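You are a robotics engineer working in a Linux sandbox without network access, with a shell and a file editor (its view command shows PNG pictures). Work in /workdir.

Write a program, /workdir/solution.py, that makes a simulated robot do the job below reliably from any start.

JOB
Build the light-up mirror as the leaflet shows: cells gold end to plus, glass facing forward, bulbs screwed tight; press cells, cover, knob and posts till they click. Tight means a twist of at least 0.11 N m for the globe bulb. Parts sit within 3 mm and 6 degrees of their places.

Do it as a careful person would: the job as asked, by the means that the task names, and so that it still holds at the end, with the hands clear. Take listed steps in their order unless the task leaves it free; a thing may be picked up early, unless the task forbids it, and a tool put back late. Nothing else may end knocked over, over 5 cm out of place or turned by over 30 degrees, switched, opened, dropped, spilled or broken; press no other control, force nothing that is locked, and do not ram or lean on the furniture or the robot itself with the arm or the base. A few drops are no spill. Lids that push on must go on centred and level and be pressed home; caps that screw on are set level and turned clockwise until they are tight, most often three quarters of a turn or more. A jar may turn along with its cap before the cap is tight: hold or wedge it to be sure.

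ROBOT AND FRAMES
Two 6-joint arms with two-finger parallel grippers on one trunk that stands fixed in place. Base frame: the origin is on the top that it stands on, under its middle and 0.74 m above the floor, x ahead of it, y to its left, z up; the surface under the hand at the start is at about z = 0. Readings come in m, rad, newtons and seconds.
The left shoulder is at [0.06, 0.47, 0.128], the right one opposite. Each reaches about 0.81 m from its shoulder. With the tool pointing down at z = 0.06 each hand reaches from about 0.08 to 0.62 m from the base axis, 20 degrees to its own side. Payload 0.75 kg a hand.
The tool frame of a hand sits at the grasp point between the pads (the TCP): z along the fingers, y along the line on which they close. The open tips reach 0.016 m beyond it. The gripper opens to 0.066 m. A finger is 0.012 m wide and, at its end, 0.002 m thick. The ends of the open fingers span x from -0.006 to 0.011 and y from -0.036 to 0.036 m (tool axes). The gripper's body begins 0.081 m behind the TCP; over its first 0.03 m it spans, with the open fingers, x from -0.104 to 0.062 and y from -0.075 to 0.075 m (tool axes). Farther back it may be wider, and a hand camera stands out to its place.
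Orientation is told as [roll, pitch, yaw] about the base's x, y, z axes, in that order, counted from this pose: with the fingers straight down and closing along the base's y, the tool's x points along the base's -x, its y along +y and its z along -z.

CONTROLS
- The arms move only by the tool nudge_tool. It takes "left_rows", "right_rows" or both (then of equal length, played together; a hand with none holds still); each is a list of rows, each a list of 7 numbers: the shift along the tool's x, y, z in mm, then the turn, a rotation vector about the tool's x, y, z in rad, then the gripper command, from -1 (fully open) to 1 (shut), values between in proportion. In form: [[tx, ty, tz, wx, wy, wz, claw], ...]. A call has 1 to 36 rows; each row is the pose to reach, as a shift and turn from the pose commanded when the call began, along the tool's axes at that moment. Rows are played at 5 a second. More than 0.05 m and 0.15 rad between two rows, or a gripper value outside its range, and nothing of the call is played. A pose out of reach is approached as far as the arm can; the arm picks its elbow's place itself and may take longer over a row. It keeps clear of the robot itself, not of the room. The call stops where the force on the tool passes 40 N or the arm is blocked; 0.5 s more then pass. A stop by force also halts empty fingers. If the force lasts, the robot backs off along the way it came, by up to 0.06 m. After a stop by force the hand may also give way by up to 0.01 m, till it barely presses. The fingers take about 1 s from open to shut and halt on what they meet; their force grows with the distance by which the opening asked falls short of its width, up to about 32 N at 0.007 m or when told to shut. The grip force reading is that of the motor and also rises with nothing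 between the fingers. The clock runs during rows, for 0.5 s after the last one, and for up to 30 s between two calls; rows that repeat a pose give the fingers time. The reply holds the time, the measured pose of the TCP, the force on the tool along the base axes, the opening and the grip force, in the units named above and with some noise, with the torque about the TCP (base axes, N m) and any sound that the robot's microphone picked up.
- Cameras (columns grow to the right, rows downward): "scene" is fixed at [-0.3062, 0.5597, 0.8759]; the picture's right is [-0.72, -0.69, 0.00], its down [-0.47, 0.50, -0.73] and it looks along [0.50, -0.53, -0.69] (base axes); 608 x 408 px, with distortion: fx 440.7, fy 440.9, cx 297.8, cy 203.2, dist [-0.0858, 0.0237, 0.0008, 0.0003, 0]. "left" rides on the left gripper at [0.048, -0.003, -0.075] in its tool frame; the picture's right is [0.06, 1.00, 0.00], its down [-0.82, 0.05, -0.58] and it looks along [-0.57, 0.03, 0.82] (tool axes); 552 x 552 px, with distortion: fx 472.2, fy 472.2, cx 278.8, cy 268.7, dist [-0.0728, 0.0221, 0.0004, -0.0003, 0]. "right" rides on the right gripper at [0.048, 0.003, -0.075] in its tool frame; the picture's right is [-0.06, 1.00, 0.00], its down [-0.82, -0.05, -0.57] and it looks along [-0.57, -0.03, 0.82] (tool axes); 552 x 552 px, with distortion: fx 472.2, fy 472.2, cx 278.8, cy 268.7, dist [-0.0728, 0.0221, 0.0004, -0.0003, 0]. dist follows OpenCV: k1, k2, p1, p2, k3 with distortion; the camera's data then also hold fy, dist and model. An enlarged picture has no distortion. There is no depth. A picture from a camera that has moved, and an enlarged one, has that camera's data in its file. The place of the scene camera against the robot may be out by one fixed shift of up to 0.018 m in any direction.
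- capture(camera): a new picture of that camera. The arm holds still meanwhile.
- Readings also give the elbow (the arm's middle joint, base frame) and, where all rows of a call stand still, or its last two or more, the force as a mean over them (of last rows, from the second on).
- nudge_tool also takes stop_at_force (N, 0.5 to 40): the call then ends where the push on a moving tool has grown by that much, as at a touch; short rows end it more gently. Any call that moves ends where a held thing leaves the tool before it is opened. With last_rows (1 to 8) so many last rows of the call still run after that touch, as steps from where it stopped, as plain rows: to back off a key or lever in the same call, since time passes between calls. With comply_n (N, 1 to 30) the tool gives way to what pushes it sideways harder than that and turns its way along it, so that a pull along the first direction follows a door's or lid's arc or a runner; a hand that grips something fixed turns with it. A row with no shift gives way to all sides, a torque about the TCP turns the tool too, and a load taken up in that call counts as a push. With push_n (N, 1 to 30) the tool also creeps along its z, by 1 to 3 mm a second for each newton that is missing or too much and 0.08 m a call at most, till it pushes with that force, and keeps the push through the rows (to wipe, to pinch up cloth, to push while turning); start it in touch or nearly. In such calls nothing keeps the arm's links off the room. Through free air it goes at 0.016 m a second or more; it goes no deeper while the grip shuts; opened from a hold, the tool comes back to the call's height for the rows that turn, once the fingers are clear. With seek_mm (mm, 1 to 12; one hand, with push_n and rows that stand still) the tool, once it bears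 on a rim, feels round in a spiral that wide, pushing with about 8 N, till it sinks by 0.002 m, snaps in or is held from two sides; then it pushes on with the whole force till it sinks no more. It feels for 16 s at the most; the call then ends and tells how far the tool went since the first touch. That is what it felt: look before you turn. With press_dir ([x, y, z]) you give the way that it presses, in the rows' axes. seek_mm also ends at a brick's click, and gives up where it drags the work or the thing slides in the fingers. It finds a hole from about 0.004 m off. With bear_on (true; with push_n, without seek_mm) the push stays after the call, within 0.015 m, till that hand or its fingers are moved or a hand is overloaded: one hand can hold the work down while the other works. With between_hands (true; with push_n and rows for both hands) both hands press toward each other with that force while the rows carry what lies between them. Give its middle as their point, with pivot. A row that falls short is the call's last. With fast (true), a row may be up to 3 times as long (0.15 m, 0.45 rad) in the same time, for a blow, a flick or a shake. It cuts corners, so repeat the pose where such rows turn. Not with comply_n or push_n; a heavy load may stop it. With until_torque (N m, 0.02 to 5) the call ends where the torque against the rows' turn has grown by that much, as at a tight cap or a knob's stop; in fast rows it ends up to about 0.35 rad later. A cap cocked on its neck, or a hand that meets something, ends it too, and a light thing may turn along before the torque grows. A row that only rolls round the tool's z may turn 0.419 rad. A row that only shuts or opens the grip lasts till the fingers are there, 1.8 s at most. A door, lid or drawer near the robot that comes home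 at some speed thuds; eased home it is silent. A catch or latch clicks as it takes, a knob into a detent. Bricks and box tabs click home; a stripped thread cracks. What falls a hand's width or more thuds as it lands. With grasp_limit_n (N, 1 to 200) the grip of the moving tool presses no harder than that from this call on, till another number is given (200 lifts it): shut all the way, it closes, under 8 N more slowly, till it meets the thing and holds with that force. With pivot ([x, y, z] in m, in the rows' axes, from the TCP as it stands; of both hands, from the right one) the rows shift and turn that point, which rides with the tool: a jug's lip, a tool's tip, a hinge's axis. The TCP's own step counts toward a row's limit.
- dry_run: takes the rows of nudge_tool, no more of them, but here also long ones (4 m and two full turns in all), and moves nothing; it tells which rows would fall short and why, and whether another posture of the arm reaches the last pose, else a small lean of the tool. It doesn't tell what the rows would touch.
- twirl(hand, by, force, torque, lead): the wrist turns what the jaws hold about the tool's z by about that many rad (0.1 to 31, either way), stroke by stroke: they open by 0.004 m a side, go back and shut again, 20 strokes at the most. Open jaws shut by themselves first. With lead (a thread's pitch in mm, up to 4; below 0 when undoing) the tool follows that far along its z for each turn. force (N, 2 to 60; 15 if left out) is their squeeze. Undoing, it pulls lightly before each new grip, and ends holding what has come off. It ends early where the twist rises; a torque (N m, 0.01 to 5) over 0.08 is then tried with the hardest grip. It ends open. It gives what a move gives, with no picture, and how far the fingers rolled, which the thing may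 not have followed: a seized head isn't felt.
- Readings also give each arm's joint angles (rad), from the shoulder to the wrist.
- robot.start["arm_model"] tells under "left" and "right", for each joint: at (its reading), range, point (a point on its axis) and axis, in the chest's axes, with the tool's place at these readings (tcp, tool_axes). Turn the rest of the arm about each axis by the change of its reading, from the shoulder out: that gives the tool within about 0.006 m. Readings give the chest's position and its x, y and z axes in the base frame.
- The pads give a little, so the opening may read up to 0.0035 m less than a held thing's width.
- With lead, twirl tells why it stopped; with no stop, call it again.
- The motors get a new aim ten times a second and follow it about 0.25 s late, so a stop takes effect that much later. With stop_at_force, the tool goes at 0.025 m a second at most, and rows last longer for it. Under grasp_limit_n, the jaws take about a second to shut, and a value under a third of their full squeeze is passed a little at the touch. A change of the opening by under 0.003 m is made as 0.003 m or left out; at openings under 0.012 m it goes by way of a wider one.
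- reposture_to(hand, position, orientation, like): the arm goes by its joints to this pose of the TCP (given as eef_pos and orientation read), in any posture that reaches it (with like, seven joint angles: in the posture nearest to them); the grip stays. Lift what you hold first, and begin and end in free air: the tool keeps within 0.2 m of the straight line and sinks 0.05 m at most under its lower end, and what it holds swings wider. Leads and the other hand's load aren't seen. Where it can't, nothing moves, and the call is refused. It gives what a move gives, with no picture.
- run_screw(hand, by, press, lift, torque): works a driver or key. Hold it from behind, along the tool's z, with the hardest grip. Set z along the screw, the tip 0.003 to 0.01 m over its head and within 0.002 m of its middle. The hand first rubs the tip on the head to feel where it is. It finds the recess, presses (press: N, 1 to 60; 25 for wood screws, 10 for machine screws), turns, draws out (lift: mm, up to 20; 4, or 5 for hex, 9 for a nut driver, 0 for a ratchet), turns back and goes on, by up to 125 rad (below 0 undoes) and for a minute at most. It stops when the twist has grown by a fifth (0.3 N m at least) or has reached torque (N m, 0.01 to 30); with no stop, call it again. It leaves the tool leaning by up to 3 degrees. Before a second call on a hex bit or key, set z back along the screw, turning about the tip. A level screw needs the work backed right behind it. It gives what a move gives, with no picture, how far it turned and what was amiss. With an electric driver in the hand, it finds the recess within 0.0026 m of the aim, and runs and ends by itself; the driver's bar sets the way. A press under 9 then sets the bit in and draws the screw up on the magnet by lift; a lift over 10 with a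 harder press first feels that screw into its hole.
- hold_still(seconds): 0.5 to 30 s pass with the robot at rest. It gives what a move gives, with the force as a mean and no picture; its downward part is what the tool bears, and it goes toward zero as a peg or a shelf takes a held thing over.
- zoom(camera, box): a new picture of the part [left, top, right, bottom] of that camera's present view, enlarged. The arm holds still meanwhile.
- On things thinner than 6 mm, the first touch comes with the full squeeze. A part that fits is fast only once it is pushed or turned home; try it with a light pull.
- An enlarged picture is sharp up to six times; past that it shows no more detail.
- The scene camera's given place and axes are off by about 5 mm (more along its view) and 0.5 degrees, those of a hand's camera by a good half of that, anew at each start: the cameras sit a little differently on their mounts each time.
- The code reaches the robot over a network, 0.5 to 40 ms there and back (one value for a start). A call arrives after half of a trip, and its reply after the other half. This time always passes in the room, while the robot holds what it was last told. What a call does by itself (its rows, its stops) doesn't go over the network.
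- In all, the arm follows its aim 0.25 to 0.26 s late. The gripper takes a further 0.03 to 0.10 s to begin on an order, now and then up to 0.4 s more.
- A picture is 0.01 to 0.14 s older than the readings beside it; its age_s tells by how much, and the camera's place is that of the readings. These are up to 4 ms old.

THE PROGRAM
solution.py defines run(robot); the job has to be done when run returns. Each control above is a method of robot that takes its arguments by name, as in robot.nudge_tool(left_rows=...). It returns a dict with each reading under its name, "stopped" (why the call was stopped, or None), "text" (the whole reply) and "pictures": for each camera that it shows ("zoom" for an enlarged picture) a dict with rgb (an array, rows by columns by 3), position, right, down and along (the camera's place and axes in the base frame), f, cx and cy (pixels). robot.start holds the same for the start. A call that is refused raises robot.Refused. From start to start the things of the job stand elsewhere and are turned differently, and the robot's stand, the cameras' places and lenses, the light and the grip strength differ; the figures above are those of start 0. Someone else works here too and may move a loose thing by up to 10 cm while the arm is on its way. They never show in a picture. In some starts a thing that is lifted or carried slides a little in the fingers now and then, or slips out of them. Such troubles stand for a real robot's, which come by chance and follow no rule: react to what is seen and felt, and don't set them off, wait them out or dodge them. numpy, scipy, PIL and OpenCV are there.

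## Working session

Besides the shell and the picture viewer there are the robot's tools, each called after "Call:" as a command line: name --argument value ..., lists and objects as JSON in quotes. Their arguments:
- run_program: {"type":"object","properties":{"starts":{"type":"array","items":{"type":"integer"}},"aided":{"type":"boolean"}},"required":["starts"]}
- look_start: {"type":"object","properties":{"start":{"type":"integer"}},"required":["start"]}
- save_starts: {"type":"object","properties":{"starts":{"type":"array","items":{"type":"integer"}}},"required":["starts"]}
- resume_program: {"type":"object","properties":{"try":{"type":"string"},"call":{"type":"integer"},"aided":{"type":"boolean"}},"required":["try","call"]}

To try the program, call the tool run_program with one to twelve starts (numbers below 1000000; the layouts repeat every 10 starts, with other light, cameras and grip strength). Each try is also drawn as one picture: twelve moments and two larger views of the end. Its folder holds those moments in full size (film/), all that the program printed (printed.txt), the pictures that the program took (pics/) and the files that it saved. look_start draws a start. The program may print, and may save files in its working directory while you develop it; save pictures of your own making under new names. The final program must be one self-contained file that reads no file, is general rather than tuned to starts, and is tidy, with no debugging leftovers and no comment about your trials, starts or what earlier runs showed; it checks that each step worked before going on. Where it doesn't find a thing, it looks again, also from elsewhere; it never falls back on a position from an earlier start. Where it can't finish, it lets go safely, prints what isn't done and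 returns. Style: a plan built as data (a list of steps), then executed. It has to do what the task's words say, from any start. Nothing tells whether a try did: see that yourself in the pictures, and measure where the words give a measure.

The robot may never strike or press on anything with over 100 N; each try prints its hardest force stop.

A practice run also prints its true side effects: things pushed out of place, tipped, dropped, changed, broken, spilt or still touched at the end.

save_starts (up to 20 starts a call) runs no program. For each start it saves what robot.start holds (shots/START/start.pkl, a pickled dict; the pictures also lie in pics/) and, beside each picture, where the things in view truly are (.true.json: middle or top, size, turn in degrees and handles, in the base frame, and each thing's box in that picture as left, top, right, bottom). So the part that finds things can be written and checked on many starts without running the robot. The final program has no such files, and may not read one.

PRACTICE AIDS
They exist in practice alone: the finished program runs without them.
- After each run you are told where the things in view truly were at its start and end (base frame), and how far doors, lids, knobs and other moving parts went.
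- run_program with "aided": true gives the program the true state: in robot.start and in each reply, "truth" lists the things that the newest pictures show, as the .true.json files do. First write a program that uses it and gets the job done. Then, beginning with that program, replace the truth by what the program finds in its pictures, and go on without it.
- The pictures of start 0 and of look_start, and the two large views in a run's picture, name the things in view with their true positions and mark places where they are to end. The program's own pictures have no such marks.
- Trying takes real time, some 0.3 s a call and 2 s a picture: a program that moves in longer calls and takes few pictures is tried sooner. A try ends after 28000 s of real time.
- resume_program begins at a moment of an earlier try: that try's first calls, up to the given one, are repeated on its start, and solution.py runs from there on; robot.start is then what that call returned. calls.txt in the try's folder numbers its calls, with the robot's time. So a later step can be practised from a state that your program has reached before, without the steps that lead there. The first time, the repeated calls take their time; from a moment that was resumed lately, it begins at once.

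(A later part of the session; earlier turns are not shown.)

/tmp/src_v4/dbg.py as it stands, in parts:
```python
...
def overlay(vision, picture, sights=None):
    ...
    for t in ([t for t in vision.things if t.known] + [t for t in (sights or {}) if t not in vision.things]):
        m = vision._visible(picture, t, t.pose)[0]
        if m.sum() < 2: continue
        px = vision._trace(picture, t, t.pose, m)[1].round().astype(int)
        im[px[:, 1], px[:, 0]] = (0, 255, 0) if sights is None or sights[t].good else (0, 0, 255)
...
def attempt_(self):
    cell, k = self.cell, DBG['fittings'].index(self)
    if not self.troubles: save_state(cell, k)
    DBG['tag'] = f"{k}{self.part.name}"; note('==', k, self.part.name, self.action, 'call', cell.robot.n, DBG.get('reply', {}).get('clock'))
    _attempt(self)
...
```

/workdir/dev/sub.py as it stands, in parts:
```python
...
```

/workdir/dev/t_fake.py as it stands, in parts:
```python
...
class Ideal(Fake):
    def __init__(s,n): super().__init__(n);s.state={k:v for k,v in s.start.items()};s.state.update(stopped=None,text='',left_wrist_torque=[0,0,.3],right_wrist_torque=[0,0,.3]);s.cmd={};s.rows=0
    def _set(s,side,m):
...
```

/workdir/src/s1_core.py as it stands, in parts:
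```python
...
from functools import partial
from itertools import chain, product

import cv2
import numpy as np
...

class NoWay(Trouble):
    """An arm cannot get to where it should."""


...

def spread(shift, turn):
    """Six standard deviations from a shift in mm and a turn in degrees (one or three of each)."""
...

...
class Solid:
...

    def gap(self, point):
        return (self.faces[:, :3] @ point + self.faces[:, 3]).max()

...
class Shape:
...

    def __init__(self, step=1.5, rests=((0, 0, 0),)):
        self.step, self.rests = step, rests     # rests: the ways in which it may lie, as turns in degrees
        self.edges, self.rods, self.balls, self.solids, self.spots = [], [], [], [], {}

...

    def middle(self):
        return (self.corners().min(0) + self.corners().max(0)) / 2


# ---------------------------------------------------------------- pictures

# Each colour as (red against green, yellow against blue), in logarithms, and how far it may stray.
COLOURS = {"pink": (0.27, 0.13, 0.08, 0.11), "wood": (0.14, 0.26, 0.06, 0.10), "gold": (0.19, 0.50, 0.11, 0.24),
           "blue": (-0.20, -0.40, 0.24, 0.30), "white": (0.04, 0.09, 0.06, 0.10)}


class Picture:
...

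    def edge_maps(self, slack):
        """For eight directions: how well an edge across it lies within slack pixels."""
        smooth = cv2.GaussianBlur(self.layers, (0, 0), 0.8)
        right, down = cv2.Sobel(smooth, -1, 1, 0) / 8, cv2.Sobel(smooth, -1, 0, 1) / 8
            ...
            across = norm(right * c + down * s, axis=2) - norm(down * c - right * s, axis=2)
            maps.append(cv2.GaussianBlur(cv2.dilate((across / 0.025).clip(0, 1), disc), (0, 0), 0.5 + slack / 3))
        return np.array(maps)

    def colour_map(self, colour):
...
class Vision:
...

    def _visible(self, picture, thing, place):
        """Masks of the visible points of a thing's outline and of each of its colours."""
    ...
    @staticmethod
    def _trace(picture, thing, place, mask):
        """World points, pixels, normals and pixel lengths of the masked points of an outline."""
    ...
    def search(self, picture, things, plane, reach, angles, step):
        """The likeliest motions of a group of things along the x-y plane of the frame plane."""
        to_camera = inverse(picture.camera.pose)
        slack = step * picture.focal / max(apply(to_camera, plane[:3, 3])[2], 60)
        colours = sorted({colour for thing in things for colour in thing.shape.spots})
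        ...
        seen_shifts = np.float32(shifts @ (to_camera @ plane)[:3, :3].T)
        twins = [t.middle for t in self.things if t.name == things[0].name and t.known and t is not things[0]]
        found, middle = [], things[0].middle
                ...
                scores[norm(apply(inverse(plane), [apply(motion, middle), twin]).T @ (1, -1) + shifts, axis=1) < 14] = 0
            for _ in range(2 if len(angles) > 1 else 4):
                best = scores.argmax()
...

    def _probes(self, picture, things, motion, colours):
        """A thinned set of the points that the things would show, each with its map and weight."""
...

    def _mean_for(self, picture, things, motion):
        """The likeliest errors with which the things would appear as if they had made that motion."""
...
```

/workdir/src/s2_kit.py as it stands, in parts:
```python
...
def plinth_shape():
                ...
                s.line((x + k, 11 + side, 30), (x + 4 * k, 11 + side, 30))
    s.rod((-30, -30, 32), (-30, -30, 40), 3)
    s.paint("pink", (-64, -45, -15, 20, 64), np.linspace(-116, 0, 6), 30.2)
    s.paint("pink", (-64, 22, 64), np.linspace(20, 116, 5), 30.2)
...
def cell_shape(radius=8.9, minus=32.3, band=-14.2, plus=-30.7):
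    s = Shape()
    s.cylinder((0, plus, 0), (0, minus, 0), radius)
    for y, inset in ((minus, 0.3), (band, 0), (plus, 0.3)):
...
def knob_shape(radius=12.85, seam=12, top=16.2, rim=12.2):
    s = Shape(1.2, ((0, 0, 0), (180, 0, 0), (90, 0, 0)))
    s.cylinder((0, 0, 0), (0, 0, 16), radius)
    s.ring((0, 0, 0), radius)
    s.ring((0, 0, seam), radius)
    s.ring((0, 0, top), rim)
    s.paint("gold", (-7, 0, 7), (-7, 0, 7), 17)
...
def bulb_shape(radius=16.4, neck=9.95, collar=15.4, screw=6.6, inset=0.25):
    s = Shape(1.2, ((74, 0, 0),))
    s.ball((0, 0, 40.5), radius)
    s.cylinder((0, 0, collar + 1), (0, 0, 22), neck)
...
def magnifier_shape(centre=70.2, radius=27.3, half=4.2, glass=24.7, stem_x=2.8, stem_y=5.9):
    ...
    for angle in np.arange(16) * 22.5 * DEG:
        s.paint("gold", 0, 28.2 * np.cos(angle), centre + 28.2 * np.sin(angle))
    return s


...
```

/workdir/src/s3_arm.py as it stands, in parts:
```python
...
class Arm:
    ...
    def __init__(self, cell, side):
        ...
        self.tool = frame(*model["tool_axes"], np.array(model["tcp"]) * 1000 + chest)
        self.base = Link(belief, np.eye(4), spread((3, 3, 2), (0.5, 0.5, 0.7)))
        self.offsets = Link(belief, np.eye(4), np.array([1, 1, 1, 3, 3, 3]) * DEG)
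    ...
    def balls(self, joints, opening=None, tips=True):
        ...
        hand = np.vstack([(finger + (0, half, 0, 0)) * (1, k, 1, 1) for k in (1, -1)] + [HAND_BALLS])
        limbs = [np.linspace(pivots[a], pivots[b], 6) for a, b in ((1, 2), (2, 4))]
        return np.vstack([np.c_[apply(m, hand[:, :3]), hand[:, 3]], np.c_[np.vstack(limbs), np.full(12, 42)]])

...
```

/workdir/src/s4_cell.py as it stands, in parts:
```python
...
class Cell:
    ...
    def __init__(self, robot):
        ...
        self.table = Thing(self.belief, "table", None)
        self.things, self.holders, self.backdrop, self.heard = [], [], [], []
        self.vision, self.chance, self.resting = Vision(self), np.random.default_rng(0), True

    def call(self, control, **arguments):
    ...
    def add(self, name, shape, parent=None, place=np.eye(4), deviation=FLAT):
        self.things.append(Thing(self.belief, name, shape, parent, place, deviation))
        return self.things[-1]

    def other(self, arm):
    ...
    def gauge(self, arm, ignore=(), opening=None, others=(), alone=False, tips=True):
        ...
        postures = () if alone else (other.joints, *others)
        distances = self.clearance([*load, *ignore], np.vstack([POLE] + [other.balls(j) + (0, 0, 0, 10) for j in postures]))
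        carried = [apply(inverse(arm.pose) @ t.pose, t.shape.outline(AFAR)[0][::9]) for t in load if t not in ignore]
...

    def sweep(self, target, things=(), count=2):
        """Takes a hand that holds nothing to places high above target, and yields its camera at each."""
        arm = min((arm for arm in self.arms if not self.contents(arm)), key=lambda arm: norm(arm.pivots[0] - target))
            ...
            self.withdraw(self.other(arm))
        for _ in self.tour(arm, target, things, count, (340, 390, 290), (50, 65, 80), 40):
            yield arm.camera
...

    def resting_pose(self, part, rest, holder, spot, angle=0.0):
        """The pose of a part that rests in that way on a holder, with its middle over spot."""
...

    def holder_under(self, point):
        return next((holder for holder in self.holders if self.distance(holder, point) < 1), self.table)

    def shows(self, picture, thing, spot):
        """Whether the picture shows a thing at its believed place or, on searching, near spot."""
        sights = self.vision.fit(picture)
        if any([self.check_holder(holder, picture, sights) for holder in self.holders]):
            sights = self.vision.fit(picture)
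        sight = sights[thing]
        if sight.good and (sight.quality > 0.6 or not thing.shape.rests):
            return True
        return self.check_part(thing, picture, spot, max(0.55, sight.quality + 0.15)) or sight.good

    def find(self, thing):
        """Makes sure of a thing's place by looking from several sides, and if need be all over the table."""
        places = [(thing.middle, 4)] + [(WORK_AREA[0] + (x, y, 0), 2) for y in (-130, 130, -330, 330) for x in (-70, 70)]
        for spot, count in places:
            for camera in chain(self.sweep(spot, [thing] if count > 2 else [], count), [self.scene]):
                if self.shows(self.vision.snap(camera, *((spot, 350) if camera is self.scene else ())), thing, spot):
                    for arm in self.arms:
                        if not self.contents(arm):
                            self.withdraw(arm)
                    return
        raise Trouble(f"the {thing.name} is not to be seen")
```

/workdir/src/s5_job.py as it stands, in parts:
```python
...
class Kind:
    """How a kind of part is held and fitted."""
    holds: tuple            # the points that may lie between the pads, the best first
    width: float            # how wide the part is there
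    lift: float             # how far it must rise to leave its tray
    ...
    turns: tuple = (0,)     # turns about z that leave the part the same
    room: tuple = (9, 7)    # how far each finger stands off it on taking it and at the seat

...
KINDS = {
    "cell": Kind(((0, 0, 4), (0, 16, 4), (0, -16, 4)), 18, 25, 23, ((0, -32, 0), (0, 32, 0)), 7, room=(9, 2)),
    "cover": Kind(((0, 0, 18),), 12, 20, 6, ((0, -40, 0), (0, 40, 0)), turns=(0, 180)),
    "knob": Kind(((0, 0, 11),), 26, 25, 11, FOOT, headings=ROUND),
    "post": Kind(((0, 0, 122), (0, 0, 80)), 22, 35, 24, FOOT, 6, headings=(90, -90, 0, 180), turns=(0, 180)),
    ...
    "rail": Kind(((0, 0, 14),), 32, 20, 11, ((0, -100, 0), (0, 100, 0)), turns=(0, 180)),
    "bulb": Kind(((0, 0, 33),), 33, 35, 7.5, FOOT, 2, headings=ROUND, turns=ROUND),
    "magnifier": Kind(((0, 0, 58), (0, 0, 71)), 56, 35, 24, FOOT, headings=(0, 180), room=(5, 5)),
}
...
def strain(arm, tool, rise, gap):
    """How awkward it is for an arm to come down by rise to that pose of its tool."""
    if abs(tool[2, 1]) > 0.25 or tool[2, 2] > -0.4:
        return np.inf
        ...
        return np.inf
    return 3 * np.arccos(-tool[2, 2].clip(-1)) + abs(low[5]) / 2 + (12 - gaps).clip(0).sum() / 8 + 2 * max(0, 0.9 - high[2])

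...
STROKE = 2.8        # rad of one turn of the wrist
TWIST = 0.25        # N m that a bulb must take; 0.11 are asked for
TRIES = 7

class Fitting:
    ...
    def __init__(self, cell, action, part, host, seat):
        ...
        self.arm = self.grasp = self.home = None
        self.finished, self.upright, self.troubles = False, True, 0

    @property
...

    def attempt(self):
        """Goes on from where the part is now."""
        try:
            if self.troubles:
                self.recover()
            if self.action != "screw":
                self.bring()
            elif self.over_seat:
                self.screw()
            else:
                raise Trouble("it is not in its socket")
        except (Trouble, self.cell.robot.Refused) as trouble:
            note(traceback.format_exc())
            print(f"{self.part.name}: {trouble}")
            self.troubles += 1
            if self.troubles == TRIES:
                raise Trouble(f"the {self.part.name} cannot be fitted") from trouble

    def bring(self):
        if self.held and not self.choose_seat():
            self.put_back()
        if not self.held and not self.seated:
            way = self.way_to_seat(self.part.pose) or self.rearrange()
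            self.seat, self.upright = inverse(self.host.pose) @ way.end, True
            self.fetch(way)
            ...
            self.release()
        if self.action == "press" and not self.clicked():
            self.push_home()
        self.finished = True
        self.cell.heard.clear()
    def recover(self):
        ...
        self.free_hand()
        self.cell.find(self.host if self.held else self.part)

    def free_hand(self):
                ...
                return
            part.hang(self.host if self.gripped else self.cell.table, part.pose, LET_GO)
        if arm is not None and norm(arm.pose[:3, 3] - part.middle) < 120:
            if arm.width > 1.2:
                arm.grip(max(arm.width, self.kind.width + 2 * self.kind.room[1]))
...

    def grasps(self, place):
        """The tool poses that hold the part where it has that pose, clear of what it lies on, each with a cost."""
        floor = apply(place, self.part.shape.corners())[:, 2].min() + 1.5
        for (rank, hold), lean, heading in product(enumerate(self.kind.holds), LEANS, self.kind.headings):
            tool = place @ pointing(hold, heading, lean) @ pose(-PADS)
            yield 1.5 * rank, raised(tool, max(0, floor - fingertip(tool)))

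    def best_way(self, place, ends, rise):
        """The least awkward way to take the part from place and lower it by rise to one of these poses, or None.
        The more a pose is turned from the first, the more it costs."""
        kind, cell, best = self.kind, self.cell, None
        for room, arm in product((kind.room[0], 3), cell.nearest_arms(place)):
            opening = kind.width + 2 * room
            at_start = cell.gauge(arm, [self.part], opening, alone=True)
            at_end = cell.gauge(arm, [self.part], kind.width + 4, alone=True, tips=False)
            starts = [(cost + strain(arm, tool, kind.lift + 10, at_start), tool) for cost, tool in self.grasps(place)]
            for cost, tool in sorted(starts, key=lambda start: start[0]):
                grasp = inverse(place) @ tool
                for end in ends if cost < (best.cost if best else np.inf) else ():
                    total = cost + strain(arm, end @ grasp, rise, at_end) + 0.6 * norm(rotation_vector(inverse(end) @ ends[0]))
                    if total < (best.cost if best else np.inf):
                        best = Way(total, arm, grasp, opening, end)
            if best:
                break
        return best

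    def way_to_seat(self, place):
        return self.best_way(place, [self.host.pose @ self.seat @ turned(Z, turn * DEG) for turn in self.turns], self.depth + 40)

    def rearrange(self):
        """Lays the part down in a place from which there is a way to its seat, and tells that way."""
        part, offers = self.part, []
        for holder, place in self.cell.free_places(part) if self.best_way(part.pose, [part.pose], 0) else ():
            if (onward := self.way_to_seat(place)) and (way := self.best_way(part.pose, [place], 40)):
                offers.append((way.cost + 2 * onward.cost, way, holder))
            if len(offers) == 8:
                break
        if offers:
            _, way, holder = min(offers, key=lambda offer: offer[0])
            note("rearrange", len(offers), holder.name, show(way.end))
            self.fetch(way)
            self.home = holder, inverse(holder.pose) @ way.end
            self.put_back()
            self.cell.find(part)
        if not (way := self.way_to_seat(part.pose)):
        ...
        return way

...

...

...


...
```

View /workdir/m1.png

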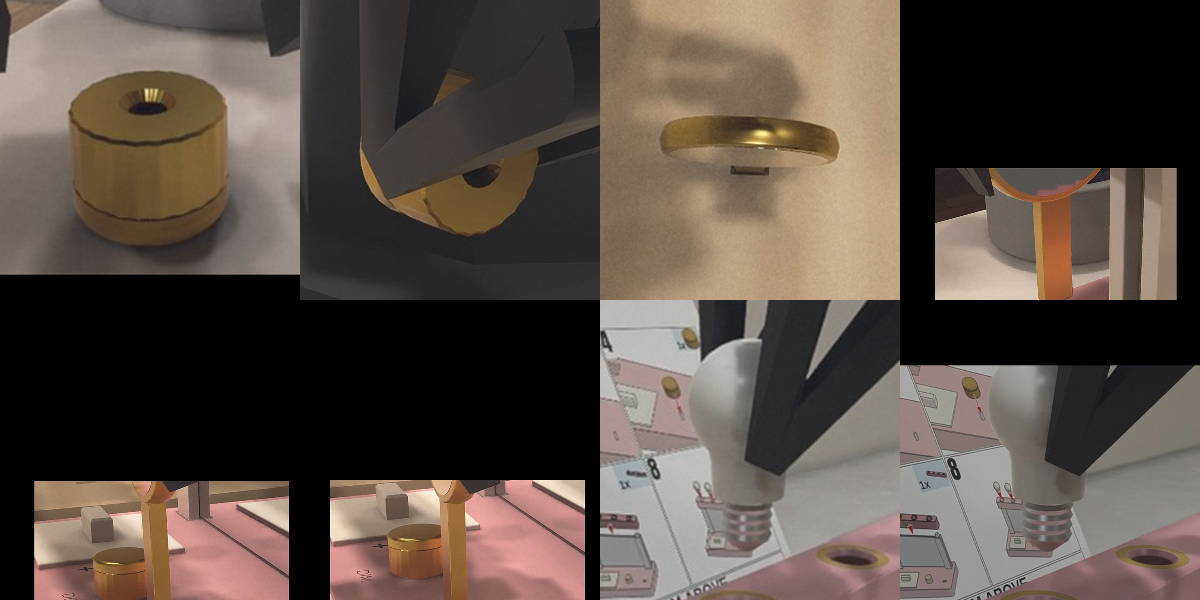

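```bash
cd /workdir && export OMP_NUM_THREADS=1 OPENBLAS_NUM_THREADS=1 && cp -r src /tmp/src_v5 && cat > /tmp/e.py <<'EOF'
import sys; sys.path.insert(0,'dev')
from sub import *
# ---- core
sub(k,"from itertools import chain, product\n","from itertools import chain, product\nfrom types import SimpleNamespace\n")
sub(k,'''    def __init__(self, step=1.5, rests=((0, 0, 0),)):
        self.step, self.rests = step, rests     # rests: the ways in which it may lie, as turns in degrees
''','''    def __init__(self, step=1.5, rests=((0, 0, 0),), axis=None):
        self.step = step        # the distance between the points of its outline
        self.rests = rests      # the ways in which it may lie, as turns in degrees
        self.axis = axis        # the axis about which it is round, if any
''')
sub(k,'''    def middle(self):
        return (self.corners().min(0) + self.corners().max(0)) / 2
''','''    def middle(self):
        return (self.corners().min(0) + self.corners().max(0)) / 2

    def levelled(self, place):
        """The pose that looks like place and, if the shape is round, has its next axis as high as can be."""
        if self.axis is None:
            return place
        return max((place @ turned(self.axis, a * DEG) for a in range(0, 360, 2)), key=lambda m: m[2, :3] @ np.roll(self.axis, 1))
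''')
sub(k,'''    def edge_maps(self, slack):
        """For eight directions: how well an edge across it lies within slack pixels."""
''','''    def maps(self, slack, colours, blots=()):
        """For eight directions: how well an edge across it lies within slack pixels, leaving out those at the blots.
        Then the maps of the colours. All have a border that says nothing."""
        kept = np.ones(self.rgb.shape[:2], np.float32)
        for pixel in blots:
            cv2.circle(kept, (int(pixel[0]), int(pixel[1])), 3, 0, -1)
''')
sub(k,'''cv2.dilate((across / 0.025).clip(0, 1), disc), (0, 0), 0.5 + slack / 3))
        return np.array(maps)
''','''cv2.dilate((across / 0.025).clip(0, 1) * kept, disc), (0, 0), 0.5 + slack / 3))
        return np.pad(np.float32(maps + [self.colour_map(c) for c in colours]), ((0, 0), (1, 1), (1, 1)), constant_values=CHANCE)

    def scores(self, maps, probes, shifts):
        """For each shift of the probes (world point, map, weight): their weighted sum in the maps."""
        to_camera = inverse(self.camera.pose)
        points = np.float32(apply(to_camera, probes[:, :3])) + np.float32(shifts @ to_camera[:3, :3].T)[:, None]
        pixels = np.clip(self.project(points) + 1.5, 0, self.size + 1).astype(int)
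        return maps[probes[:, 3].astype(int), pixels[..., 1], pixels[..., 0]] @ probes[:, 4]
''')
sub(k,'''"white": (0.04, 0.09, 0.06, 0.10)}
''','''"white": (0.04, 0.09, 0.06, 0.10)}
CHANCE = 0.3        # how well a place in a picture matches by chance
''')
between(k,"        to_camera = inverse(picture.camera.pose)\n        slack = step","        twins = [","""        slack = step * picture.focal / max(apply(inverse(picture.camera.pose), plane[:3, 3])[2], 60)
        colours = sorted({colour for thing in things for colour in thing.shape.spots})
        maps = picture.maps(slack, colours)
        shifts = grid(reach, step)
""")
between(k,"        twins = [","            for _ in range(2 if len(angles) > 1 else 4):","""        found = []
        for angle in angles:
            motion = plane @ turned(Z, angle) @ inverse(plane)
            probes = self.probes(picture, [(thing, motion @ thing.pose) for thing in things], colours)
            scores = picture.scores(maps, probes, shifts @ plane[:3, :3].T)
""")
between(k,"    def _probes(self, picture, things, motion, colours):","    def _mean_for(",'''    def probes(self, picture, placed, colours, others=()):
        """A thinned set of the points that things would show at these places, behind other bodies:
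        rows of world point, number of its map and weight. The weights sum to the pixels of outline in view."""
        eye = picture.camera.pose[:3, 3]
        bodies = [(place, thing.shape.solids) for thing, place in placed] + list(others)
        edges, spots = [], [np.zeros((0, 5))]
        for thing, place in placed:
            sets = [thing.shape.outline(apply(inverse(place), eye))[0], *thing.shape.spots.values()]
            masks = np.split(unhidden(eye, apply(place, np.vstack(sets)), bodies), np.cumsum([len(s) for s in sets])[:-1])
            points, _, normals, lengths = self.trace(picture, thing, place, masks[0])
            edges.append(np.c_[points, np.round(np.arctan2(*normals.T[::-1]) * 8 / np.pi) % 8, lengths])
            for colour, own, mask in zip(thing.shape.spots, sets[1:], masks[1:]):
                spots.append(np.c_[apply(place, own), np.tile((8 + colours.index(colour), 1), (len(own), 1))][mask])
        edges, spots = np.vstack(edges), np.vstack(spots)
        probes = []
        for group, count, share in ((edges, 170, 0.65), (spots, 50, 0.35)):
            group = group[::len(group) // count + 1]
            probes.append(np.c_[group[:, :4], group[:, 4] * share * edges[:, 4].sum() / max(group[:, 4].sum(), 1)])
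        return np.vstack(probes)

''')
sub(k,"            scores = picture.scores(maps, probes, shifts @ plane[:3, :3].T)\n","            scores = picture.scores(maps, probes, shifts @ plane[:3, :3].T) / max(probes[:, 4].sum(), 1)\n")
sub(k,'''def spread(shift, turn):''','''def grid(reach, step):
    """Shifts along x and y, up to reach (one number or two)."""
    return np.stack(np.meshgrid(*[np.arange(-r, r + step / 2, step) for r in np.ones(2) * reach], [0]), -1).reshape(-1, 3)


def spread(shift, turn):''')
import re
for f in (k,'/workdir/src/dbg.py'):
    s=open(f).read(); s=s.replace('._trace(','.trace(').replace('def _trace(','def trace(').replace('._visible(','.visible(').replace('def _visible(','def visible('); open(f,'w').write(s)
s=open(k).read()+'''

class Hunt:
    """The search, in several pictures at once, for a part that may lie in any way."""

    def __init__(self, cell, part):
        self.cell, self.vision, self.part, self.chance = cell, cell.vision, part, cell.chance
        self.colours, self.views, self.maps = list(part.shape.spots), [], []

    def add(self, picture):
        """Keeps a picture, with its camera's pose, the bodies in it and the edges that other things explain."""
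        things = [t for t in self.cell.things if t.known and t is not self.part]
        bodies = [(t.pose, t.shape.solids) for t in things]
        bodies += [body for arm in self.cell.arms for body in arm.bodies(picture.camera)]
        blots = [self.vision.trace(picture, t, t.pose, self.vision.visible(picture, t, t.pose)[0])[1] for t in things]
        picture.camera = SimpleNamespace(pose=picture.camera.pose)
        self.views = self.views[-3:] + [(picture, bodies, np.vstack(blots))]

    def _prepare(self, spot, slack):
        """Makes the maps that allow for a miss of slack mm at spot."""
        self.maps = [picture.maps(slack * picture.focal / norm(spot - picture.camera.pose[:3, 3]), self.colours, blots)
                     for picture, _, blots in self.views]

    def _scores(self, place, shifts, behind=True):
        """For each shift of the part from place: how many mm of its outline the pictures bear out beyond chance."""
        total = 0
        for (picture, bodies, _), maps in zip(self.views, self.maps):
            probes = self.vision.probes(picture, [(self.part, place)], self.colours, bodies if behind else ())
            scale = norm(place[:3, 3] - picture.camera.pose[:3, 3]) / picture.focal
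            total += (picture.scores(maps, probes, shifts) - 1.3 * CHANCE * probes[:, 4].sum()) * scale
        return total

    def scan(self, spot, reach, step):
        """The likeliest poses in which the part rests on the table or on a holder, within reach of spot."""
        shape, shifts, found = self.part.shape, grid(reach, step), []
        shifts[:, 2] = self.cell.heights(spot + shifts)
        radius = norm(shape.corners() - shape.middle(), axis=1).max()
        self._prepare(spot * (1, 1, 0), step)
        for rest, angle in product(shape.rests, np.linspace(0, 2 * np.pi, max(16, int(radius * 0.9)), endpoint=False)):
            place = shape.resting(rest, angle, spot * (1, 1, 0))
            scores = self._scores(place, shifts, False)
            for _ in range(3):
                best = scores.argmax()
                found.append((scores[best], pose(shifts[best]) @ place))
                scores[norm(shifts - shifts[best], axis=1) < 4 * step] = -np.inf
        return self._best(found, 24, 12)

    def _best(self, found, count, apart):
        """The best of some scored poses that differ from each other by more than apart."""
        marks, kept = apply(pose(self.part.shape.middle()), np.r_[np.eye(3), -np.eye(3)] * 20), []
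        for _, place in sorted(found, key=lambda item: -item[0]):
            place = place if self.part.shape.axis is None else self.part.shape.levelled(place)
            if len(kept) < count and all(abs(apply(place - other, marks)).max() > apart for other in kept):
                kept.append(place)
        return kept

    def refine(self, places):
        """Improves poses by ever smaller changes, picked by chance, and gives the best few."""
        middle = pose(self.part.shape.middle())
        for shift, turn, count in ((7, 20, 12), (4, 12, 8), (2.5, 7, 6), (1.5, 4, 4), (0.8, 2, 3)):
            self._prepare((places[0] @ middle)[:3, 3], 0.4 + shift / 2)
            found = []
            for place in places:
                trials = []
                for size in (0, *[turn * DEG] * (160 // len(places))):
                    trial = place @ middle @ pose(turn=self.chance.normal(0, size, 3) / 1.5) @ inverse(middle)
                    shifts = self.chance.normal(0, shift, (250, 3)) * np.linspace(0, 1.3, 250)[:, None]
                    scores = self._scores(trial, shifts)
                    trials.append((scores.max(), pose(shifts[scores.argmax()]) @ trial))
                found += sorted(trials, key=lambda item: -item[0])[:2]
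            places = self._best(found, count, 1.5 * shift)
        return places
'''
s=s.replace("            place = place if self.part.shape.axis is None else self.part.shape.levelled(place)\n            if len(kept) < count and all(","            place = self.part.shape.levelled(place)\n            if all(").replace("                kept.append(place)\n        return kept","                kept.append(place)\n            if len(kept) == count:\n                break\n        return kept")
open(k,'w').write(s)
sub(k,'''    def levelled(self, place):''','''    def resting(self, rest, angle, spot):
        """The pose in which the shape stands on spot in that way, turned by angle."""
        place = turned(Z, angle) @ pose(turn=np.array(rest) * DEG)
        return pose(spot - np.r_[apply(place, self.middle())[:2], apply(place, self.corners())[:, 2].min()]) @ place

    def levelled(self, place):''')
between(k,"        return max((place @ turned(self.axis, a * DEG)","\n\n\n","""        side = np.roll(self.axis, 1)
        return place @ turned(self.axis, np.arctan2(place[2, :3] @ np.cross(self.axis, side), place[2, :3] @ side))""")
# ---- kit
sub(kit,"    s.rod((-30, -30, 32), (-30, -30, 40), 3)\n","    s.cylinder((-30, -30, 32), (-30, -30, 41), 3)\n")
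sub(kit,"    s = Shape()\n    s.cylinder((0, plus, 0)","    s = Shape(axis=Y)\n    s.cylinder((0, plus, 0)")
sub(kit,"    s = Shape(1.2, ((0, 0, 0), (180, 0, 0), (90, 0, 0)))\n","    s = Shape(1.2, ((0, 0, 0), (180, 0, 0), (90, 0, 0)), Z)\n")
sub(kit,"    s.ring((0, 0, 0), radius)\n","    s.ring((0, 0, 0), radius)\n    s.ring((0, 0, 0), 4.3)\n")
sub(kit,"    s = Shape(1.2, ((74, 0, 0),))\n","    s = Shape(1.2, ((74, 0, 0), (40, 0, 0)), Z)\n")
sub(kit,"centre + 28.2 * np.sin(angle))\n","centre + 28.2 * np.sin(angle))\n    s.paint(\"gold\", half + 0.3, (-14, 0, 14), centre + np.array([-14, 0, 14]))\n")
# ---- arm
sub(a,"        limbs = [np.linspace(pivots[a], pivots[b], 6) for a, b in ((1, 2), (2, 4))]\n        return np.vstack([np.c_[apply(m, hand[:, :3]), hand[:, 3]], np.c_[np.vstack(limbs), np.full(12, 42)]])",
"        limbs = np.vstack([np.linspace(pivots[1], pivots[2], 6)[2:], np.linspace(pivots[2], pivots[4], 6)])\n        return np.vstack([np.c_[apply(m, hand[:, :3]), hand[:, 3]], np.c_[limbs, np.full(10, 42)]])")
sub(a,"        self.base = Link(","        self.foot = np.array([(*self.pivots[0, :2], z, radius) for z, radius in ((0, 85), (50, 70), (110, 55))])\n        self.base = Link(")
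# ---- cell
sub(c,"np.vstack([POLE] + [other.balls(j) + (0, 0, 0, 10) for j in postures]))","np.vstack([POLE, arm.foot, other.foot] + [other.balls(j) + (0, 0, 0, 10) for j in postures]))")
s=open(c).read(); i=s.index("    def resting_pose(")
s=s[:i]+'''    def holder_under(self, point):
        """The holder that a point is over, or the table."""
        return next((h for h in self.holders if h.shape.solids[0].gap(apply(inverse(h.pose), point * (1, 1, 0))) < 1), self.table)

    def heights(self, points):
        """The height of the holder or table under each point."""
        heights = np.zeros(len(points))
        for holder in self.holders:
            slab = holder.shape.solids[0]
            heights[slab.gap(apply(inverse(holder.pose), points * (1, 1, 0))) < 1] = slab.corners[:, 2].max()
        return heights

    def free_places(self, part):
        """Poses, picked by chance, in which a part could rest clear of all else, each with what it would rest on."""
        middle, reach = WORK_AREA
        rests, outline = part.shape.rests, part.shape.outline(AFAR)[0][::9]
        distances = {holder: self.clearance([part, holder]) for holder in (self.table, *self.holders[1:])}
        for spot in middle + self.chance.uniform(-0.9, 0.9, (1500, 3)) * (*reach, 0):
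            spot[2], holder = self.heights(spot[None])[0], self.holder_under(spot)
            place = part.shape.resting(rests[self.chance.integers(len(rests))], self.chance.uniform(0, 7), spot)
            points = apply(place, outline)
            if holder in distances and distances[holder](points).min() > 20:
                if (self.heights(spot + 1.2 * (points - spot)) == spot[2]).all():
                    yield holder, place

    def take_stock(self, picture):
        """Fits a picture, and searches it for holders that have moved."""
        sights = self.vision.fit(picture)
        if any([self.check_holder(holder, picture, sights) for holder in self.holders]):
            sights = self.vision.fit(picture)
        return sights

    def hunt(self, part, spot):
        """Searches for a part near spot, from afar and then from close by. Tells whether it is found."""
        hunt, part.known = Hunt(self, part), False
        for camera in chain(self.sweep(spot, count=3), [self.scene]):
            picture = self.vision.snap(camera, *((spot, 420) if camera is self.scene else ()))
            self.take_stock(picture)
            hunt.add(picture)
        nests = [host.pose @ place for host, place in self.nests[part.name]]
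        places = hunt.refine(hunt.scan(spot, 170, 5) + nests + [part.pose])
        note("hunt", part.name, [show(p) for p in places])
        part.hang(self.table, places[0], FLAT)
        part.known, spot, count = True, part.middle, 0
        for camera in self.sweep(spot, [part], 4, (190, 240, 300), (35, 50, 65)):
            picture = self.vision.snap(camera, spot, 110 + 2 * norm(np.ptp(part.shape.corners(), axis=0)))
            self.vision.fit(picture, [t for t in self.things if t is not part])
            hunt.add(picture)
            count += 1
        places = hunt.refine(places + hunt.scan(spot, 24, 3) + [nest for nest in nests if norm(nest[:3, 3] - spot) < 80])
        part.hang(self.holder_under(apply(places[0], part.shape.middle())), places[0], spread(0.7, 2))
        part.known = hunt.match(places[0]) > 0.5
        note("hunted", part.name, count, hunt.match(places[0]), [show(p) for p in places], keep_hunt(hunt))
        return part.known

    def confirm(self, thing, spot):
        """Looks from several sides near spot till a picture shows a thing at its believed place."""
        for camera in chain(self.sweep(spot, [thing], 3), [self.scene]):
            sight = self.take_stock(self.vision.snap(camera, *((spot, 350) if camera is self.scene else ())))[thing]
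            if sight.good and sight.quality > 0.6:
                return True
        return False

    def find(self, thing, loose):
        """Makes sure of a thing's place; a loose one may lie anywhere on the table."""
        spots = [WORK_AREA[0] + (x, y, 0) for y in (-150, 150, -400, 400) for x in (-90, 90)]
        spots.sort(key=lambda spot: norm(spot - thing.middle))
        if not (thing.known and self.confirm(thing, thing.middle)):
            search = self.hunt if loose else self.confirm
            if not any(search(thing, spot) for spot in [thing.middle * (1, 1, 0) + Z * 25] + spots):
                raise Lost(f"the {thing.name} is not to be seen")
        for arm in self.arms:
            if not self.contents(arm):
                self.withdraw(arm)
'''
open(c,'w').write(s)
sub(c,"    def sweep(self, target, things=(), count=2):\n        \"\"\"Takes a hand that holds nothing to places high above","    def sweep(self, target, things=(), count=2, distances=(340, 390, 290), elevations=(50, 65, 80)):\n        \"\"\"Takes a hand that holds nothing to places well above")
sub(c,"count, (340, 390, 290), (50, 65, 80), 40):","count, distances, elevations, 40):")
sub(c,"        self.things, self.holders, self.backdrop, self.heard = [], [], [], []\n","        self.things, self.holders, self.backdrop, self.heard = [], [], [], []\n        self.nests = defaultdict(list)      # for each kind of part, the hosts and places that are made for it\n")
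sub(c,"place, deviation))\n        return self.things[-1]","place, deviation))\n        self.nests[name].append((parent, place))\n        return self.things[-1]")
sub(k,"    def gap(self, point):\n        return (self.faces[:, :3] @ point + self.faces[:, 3]).max()","    def gap(self, points):\n        return (points @ self.faces[:, :3].T + self.faces[:, 3]).max(-1)")
sub(k,'''class NoWay(Trouble):''','''class Lost(Trouble):
    """A thing is nowhere to be seen."""


class NoWay(Trouble):''')
sub(k,'''    def scan(self, spot, reach, step):''','''    def match(self, place):
        """The share of the part that the pictures bear out at that pose."""
        probes = [self.vision.probes(picture, [(self.part, place)], self.colours, bodies) for picture, bodies, _ in self.views]
        scores = [view[0].scores(maps, own, np.zeros((1, 3)))[0] for view, maps, own in zip(self.views, self.maps, probes)]
        return sum(scores) / (sum(own[:, 4].sum() for own in probes) + 100)

    def scan(self, spot, reach, step):''')
# ---- job
sub(j,'''    holds: tuple            # the points that may lie between the pads, the best first
''','''    holds: tuple            # the points that the fingers may close on, the best first
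''')
sub(j,'''    room: tuple = (9, 7)    # how far''','''    deep: float = 0.0       # how far the middle of the pads goes past the point that they close on
    room: tuple = (9, 7)    # how far''')
sub(j,'Kind(((0, 0, 4), (0, 16, 4), (0, -16, 4)), 18, 25, 23, ((0, -32, 0), (0, 32, 0)), 7, room=(9, 2))','Kind(((0, 0, 0), (0, 18, 0), (0, -18, 0)), 18, 25, 23, ((0, -32, 0), (0, 32, 0)), 7, deep=-4, room=(9, 2))')
sub(j,'Kind(((0, 0, 11),), 26, 25, 11, FOOT, headings=ROUND)','Kind(((0, 0, 8),), 26, 25, 11, FOOT, headings=ROUND, deep=-3)')
sub(j,'Kind(((0, 0, 33),), 33, 35, 7.5, FOOT, 2, headings=ROUND, turns=ROUND)','Kind(((0, 0, 40.5),), 33, 35, 7.5, FOOT, 2, headings=ROUND, turns=ROUND, deep=7.5)')
sub(j,'Kind(((0, 0, 58), (0, 0, 71)), 56, 35, 24, FOOT, headings=(0, 180), room=(5, 5))','Kind(((0, 0, 70.2),), 56, 35, 24, FOOT, headings=(0, 180), deep=12, room=(5, 5))')
sub(j,"    if abs(tool[2, 1]) > 0.25 or tool[2, 2] > -0.4:","    if abs(tool[2, 1]) > 0.55 or tool[2, 2] > -0.4:")
sub(j,"    return 3 * np.arccos(-tool[2, 2].clip(-1)) + abs(low[5]) / 2 + (12 - gaps).clip(0).sum() / 8 + 2 * max(0, 0.9 - high[2])",
"    slant = 3 * np.arccos(-tool[2, 2].clip(-1)) + 6 * abs(tool[2, 1])\n    return slant + abs(low[5]) / 2 + (12 - gaps).clip(0).sum() / 8 + 2 * max(0, 0.9 - high[2])")
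between(j,"    def grasps(self, place):","    def way_to_seat(",'''    def grasps(self, place):
        """The tool poses that hold the part where it has that pose, clear of what it lies on, each with a cost."""
        kind, floor = self.kind, apply(place, self.part.shape.corners())[:, 2].min() + 1.5
        for (rank, hold), lean, heading in product(enumerate(kind.holds), LEANS, kind.headings):
            tool = place @ pointing(hold, heading, lean) @ pose(Z * kind.deep - PADS)
            tool = tool @ pose(Z * max(0, floor - fingertip(tool)) / min(tool[2, 2], -0.3))
            yield 1.5 * (rank + sum(abs(apply(tool - other, corners([-20] * 3, [20] * 3))).max() < 9 for other in self.failed)), tool

    def best_way(self, place, ends, rise):
        """The least awkward way to take the part from place and lower it by rise to one of these poses, or None.
        The more a pose is turned from the first, the more it costs."""
        kind, cell, best = self.kind, self.cell, None
        nested = any(norm((host.pose @ nest - place)[:3, 3]) < 12 for host, nest in cell.nests[self.part.name])
        for room, tips in ((kind.room[0], True), (3, not nested)):
            for arm in cell.nearest_arms(place):
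                opening = kind.width + 2 * room
                at_start = cell.gauge(arm, [self.part], opening, alone=True, tips=tips)
                at_end = cell.gauge(arm, [self.part], kind.width + 4, alone=True, tips=False)
                starts = [(cost + strain(arm, tool, kind.lift + 10, at_start), tool) for cost, tool in self.grasps(place)]
                for cost, tool in sorted(starts, key=lambda start: start[0]):
                    grasp = inverse(place) @ tool
                    for end in ends if cost < (best.cost if best else np.inf) else ():
                        total = cost + strain(arm, end @ grasp, rise, at_end) + 0.6 * norm(rotation_vector(inverse(end) @ ends[0]))
                        if total < (best.cost if best else np.inf):
                            best = Way(total, arm, grasp, opening, end)
                if best:
                    return best
        return None

''')
between(j,"    def rearrange(self):","    def headroom(",'''    def rearrange(self):
        """Lays the part down in a place from which there is a way to its seat. Tells whether it could."""
        part, offers = self.part, []
        for holder, place in self.cell.free_places(part) if self.best_way(part.pose, [part.pose], 0) else ():
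            if (way := self.best_way(part.pose, [place], 40)) and (onward := self.way_to_seat(place)):
                offers.append((way.cost + 2 * onward.cost, way, holder))
            if len(offers) == 8:
                break
        if offers:
            _, way, holder = min(offers, key=lambda offer: offer[0])
            note("rearrange", len(offers), holder.name, show(way.end))
            self.fetch(way)
            self.home = holder, inverse(holder.pose) @ way.end
            self.put_back()
        return bool(offers)

    def shoves(self):
        """Ways to push the part, with shut fingers, along what it lies on to where it has more room."""
        cell, part = self.cell, self.part
        points, floor = apply(part.pose, part.shape.outline(AFAR)[0][::4]), cell.heights(part.middle[None])[0]
        distances = cell.clearance([part, cell.holder_under(part.middle)])
        gaps = {arm: cell.gauge(arm, [part], 0, alone=True) for arm in cell.arms}
        for along in circle(0, 1, Z, 48)[0]:
            for length in range(10, 200, 10):
                room = distances(points + along * length).min()
                if room < min(0, distances(points).min()) - 2 or room > 16 and length > 20:
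                    break
            if room > 16 and cell.heights(part.middle + along[None] * length)[0] <= floor:
                behind = part.middle + along * (((points - part.middle) @ along).min() - 15)
                behind[2] = max(floor + 4, part.middle[2] - 5)
                for arm, heading, lean in product(cell.arms, ROUND, (0, 20)):
                    tool = pointing(behind, heading, lean) @ pose(-TIPS)
                    path = [pose(along * share * (length + 10)) @ tool for share in (0, 0.5, 1)]
                    yield sum(strain(arm, stop, 40, gaps[arm]) for stop in path) + length / 40, arm, path[0], path[-1]

    def shove(self):
        cost, arm, start, end = min(self.shoves(), key=lambda way: way[0], default=(np.inf, None, None, None))
        if cost == np.inf:
            raise Trouble("no grasp is within reach")
        note("shove", cost, arm.side, show(start), show(end))
        self.cell.withdraw(self.cell.other(arm))
        arm.grip(0)
        arm.travel(raised(start, 50))
        arm.steady(raised(start, 36), 1.5)
        arm.rise(start[2, 3] - arm.pose[2, 3], 4)
        self.part.known = False
        arm.slide(end @ inverse(start) @ arm.pose_at(arm.aim), 3)
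        arm.rise(50)
        arm.grip(OPEN)

''')
sub(j,'''            way = self.way_to_seat(self.part.pose) or self.rearrange()
''','''            if not (way := self.way_to_seat(self.part.pose)):
                self.rearrange() or self.shove()
                return
''')
sub(j,'''        if self.action == "press" and not self.clicked():
            self.push_home()
''','''        self.part.hang(self.host, self.part.pose, LET_GO) if self.part.parent is not self.host else None
        if self.action == "press" and not self.clicked():
            self.push_home()
''')
between(j,"    def attempt(self):","    def bring(self):",'''    def attempt(self):
        """Goes on from where the part is now."""
        self.tries += 1
        try:
            if self.tries > 1:
                self.recover()
            if self.action != "screw":
                self.bring()
            elif self.over_seat:
                self.screw()
            else:
                raise Trouble("it is not in its socket")
        except Lost:
            raise
        except (Trouble, self.cell.robot.Refused) as trouble:
            note(traceback.format_exc())
            print(f"{self.part.name}: {trouble}")
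        if self.tries >= TRIES and not self.done:
            raise Trouble(f"the {self.part.name} cannot be fitted")

''')
sub(j,"        self.finished, self.upright, self.troubles = False, True, 0\n","        self.finished, self.upright, self.tries, self.failed = False, True, 0, []\n")
sub(j,"        self.cell.find(self.host if self.held else self.part)\n","        self.cell.find(self.host if self.held else self.part, not self.held)\n")
sub(j,"            part.hang(self.host if self.gripped else self.cell.table, part.pose, LET_GO)\n","            part.hang(self.host if self.gripped else self.cell.table, part.pose, LET_GO)\n            part.known = self.gripped\n")
sub(j,"(sight.quality < 0.45 and not self.troubles)","(sight.quality < 0.45 and self.tries == 1)")
sub(j,'''        self.close_in(way.opening)
        self.take()
''','''        self.failed.append(part.pose @ way.grasp)
        self.close_in(way.opening)
        self.take()
        self.failed.pop()
''')
sub(j,"part.hang(self.arm, part.pose, GRIPPED, self.arm.pads)","part.hang(self.arm, part.pose, GRIPPED * (1 if self.tries == 1 else 2.5), self.arm.pads)")
sub(j,"if fitting.troubles and not fitting.done]","if fitting.tries and not fitting.done]")
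sub(j,"        fittings.append(Fitting(cell, step.action, part, host, pose(step.seat)))\n","        fittings.append(Fitting(cell, step.action, part, host, pose(step.seat)))\n        cell.nests[step.part].append((host, pose(step.seat)))\n")
sub(j,"TWIST = 0.25 ","TWIST = 0.35 ")
sub(j,"TRIES = 7","TRIES = 9")
d='/workdir/src/dbg.py'
sub(d,"    if not self.troubles: save_state(cell, k)\n","    if not self.tries: save_state(cell, k)\n")
open(d,'a').write('''def keep_hunt(hunt):
    H = DBG.setdefault('hunts', [])
    H.append(dict(tag=DBG['tag'], name=hunt.part.name, pose=hunt.part.pose, truth=DBG.get('last', {}).get('truth'), holders=[h.pose for h in hunt.cell.holders], nests=[h.pose @ p for h, p in hunt.cell.nests[hunt.part.name]], views=DBG.pop('views')))
    pickle.dump(H, open(DBG['dir'] + '/hunts.pkl', 'wb')); return len(H) - 1
_add = Hunt.add
def add_(self, picture):
    _add(self, picture); p, bodies, blots = self.views[-1]
    DBG.setdefault('views', []).append(dict(jpg=cv2.imencode('.jpg', p.rgb, [1, 96])[1], f=p.focal, cx=p.centre[0], cy=p.centre[1], pose=p.camera.pose, truth=DBG.get('last', {}).get('truth'), blots=blots.astype(np.float32),
        bodies=[(m, [(s.corners.astype(np.float32), s.openings) for s in solids]) for m, solids in bodies]))
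Hunt.add = add_
''')
EOF
python /tmp/e.py && timeout 300 python dev/t_fake.py 1 12 16 2>&1 | cut -c1-300
```

```text
numpy/_core/fromnumeric.py:3860: RuntimeWarning: Mean of empty slice.
  return _methods._mean(a, axis=axis, dtype=dtype,
numpy/_core/_methods.py:144: RuntimeWarning: invalid value encountered in scalar divide
  ret = ret.dtype.type(ret / rcount)
bulb: it is not yet tight
bulb: it is not yet tight
bulb: it is not yet tight
bulb: it is not yet tight
bulb: it is not yet tight
bulb: it is not yet tight
bulb: it is not yet tight
bulb: it is not yet tight
bulb: it is not yet tight
giving up: the bulb cannot be fitted
not done: screw bulb, set bulb, screw bulb, set bulb, screw bulb, set bulb, screw bulb, set magnifier
real 19 pics 0
12 1142.6 ['right 0/0', 'right 0/0', 'right 0/0', 'right 0/0', 'left 18/18', 'left 0/0', 'left 10/10', 'left 0/0', 'right 26/26']
bulb: it is not yet tight
bulb: it is not yet tight
bulb: it is not yet tight
bulb: it is not yet tight
bulb: it is not yet tight
bulb: it is not yet tight
bulb: it is not yet tight
bulb: it is not yet tight
bulb: it is not yet tight
giving up: the bulb cannot be fitted
not done: screw bulb, set bulb, screw bulb, set bulb, screw bulb, set bulb, screw bulb, set magnifier
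real 18 pics 0
16 1123.2 ['right 0/0', 'right 0/0', 'right 0/0', 'right 0/0', 'left 18/18', 'left 0/0', 'left 10/10', 'left 0/0', 'right 26/26']
```

```bash
cd /workdir && export OMP_NUM_THREADS=1 OPENBLAS_NUM_THREADS=1 && sed -i 's/np.linspace(pivots\[1\], pivots\[2\], 6)\[2:\]/np.linspace(pivots[1], pivots[2], 6)[3:]/; s/np.full(10, 42)/np.full(9, 42)/' src/s3_arm.py && sed -i 's/\[0,0,.3\]/[0,0,.4]/g' dev/t_fake.py && timeout 300 python dev/t_fake.py 1 12 16 2>&1 | cut -c1-300
cat > dev/t_plan.py <<'EOF'
"""t_plan.py RUN K N : how many random resting poses of step K's part have a way"""
exec(open('dev/t_scene.py').read().split("if __name__")[0])
d=glob.glob(f'runs/{sys.argv[1]}*')[0]; SS=pickle.load(open(d+'/states.pkl','rb'))
for k in map(int,sys.argv[3:]):
    S=SS[k]; st=dict(S['start']); st['pictures']={a:{**p,'rgb':np.zeros(p['rgb'],np.uint8)} for a,p in st['pictures'].items()}
    cell=Cell(SimpleNamespace(start=st)); lay_out(cell); F=_assign(cell); restore(cell,S); f=F[k]; part=f.part
    a,b=part.middle,(f.host.pose@f.seat)[:3,3]; g=np.random.default_rng(k); n=0; res=[]; t0=time.time()
    class Done(Exception): pass
    def fetch(way): raise Done(f'R{way.cost:.0f}')
    f.fetch=fetch
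    while n<int(sys.argv[2]):
        spot=a+(b-a)*g.uniform(0,1)+g.normal(0,40,3); spot[2]=cell.heights(spot[None])[0]; h=cell.holder_under(spot); r=g.integers(len(part.shape.rests))
        place=part.shape.levelled(part.shape.resting(part.shape.rests[r],g.uniform(0,7),spot))
        if cell.clearance([part,h])(apply(place,part.shape.outline(AFAR)[0])).min()<0: continue
        n+=1; part.hang(h,place,FLAT); t=time.time()
        if (w:=f.way_to_seat(place)): out=f'D{w.cost:.0f}'
        else:
            try:
                f.rearrange(); out='g' if f.best_way(place,[place],0) else ''
                c=min((s[0] for s in f.shoves()),default=np.inf); out+=f'S{c:.0f}' if c<np.inf else 'NONE'
            except Done as e: out=str(e)
        res.append(f"{out}(r{r} {spot[0]:.0f},{spot[1]:.0f} {h.name[0]} {time.time()-t:.0f}s)" if out[0]!='D' else out)
    _print(k,part.name,' '.join(res),flush=True)
EOF
timeout 500 python dev/t_plan.py 027_start52 16 0 2 3 10
```

```text
the mirror is built
real 27 pics 0
12 913.2 ['right 0/0', 'right 0/0', 'right 0/0', 'right 0/0', 'left 18/18', 'left 0/0', 'left 10/10', 'left 0/0', 'right 26/26', 'right 10/10', 'right 0/0', 'right 0/0', 'left 15/15', 'way 15']
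the mirror is built
real 27 pics 0
16 907.1 ['right 0/0', 'right 0/0', 'right 0/0', 'right 0/0', 'left 18/18', 'left 0/0', 'left 10/10', 'left 0/0', 'right 26/26', 'right 10/10', 'right 0/0', 'right 0/0', 'left 15/15', 'way 15']
0 cell D1 D1 D1 D6 S4(r0 132,-150 t 7s) D2 D6 D1 D2 D2 D1 D2 D2 D3 D1 D1
2 cover D2 D2 D1 D2 D1 D2 D1 D1 D1 D2 D1 D2 D1 D1 D1 D1
```

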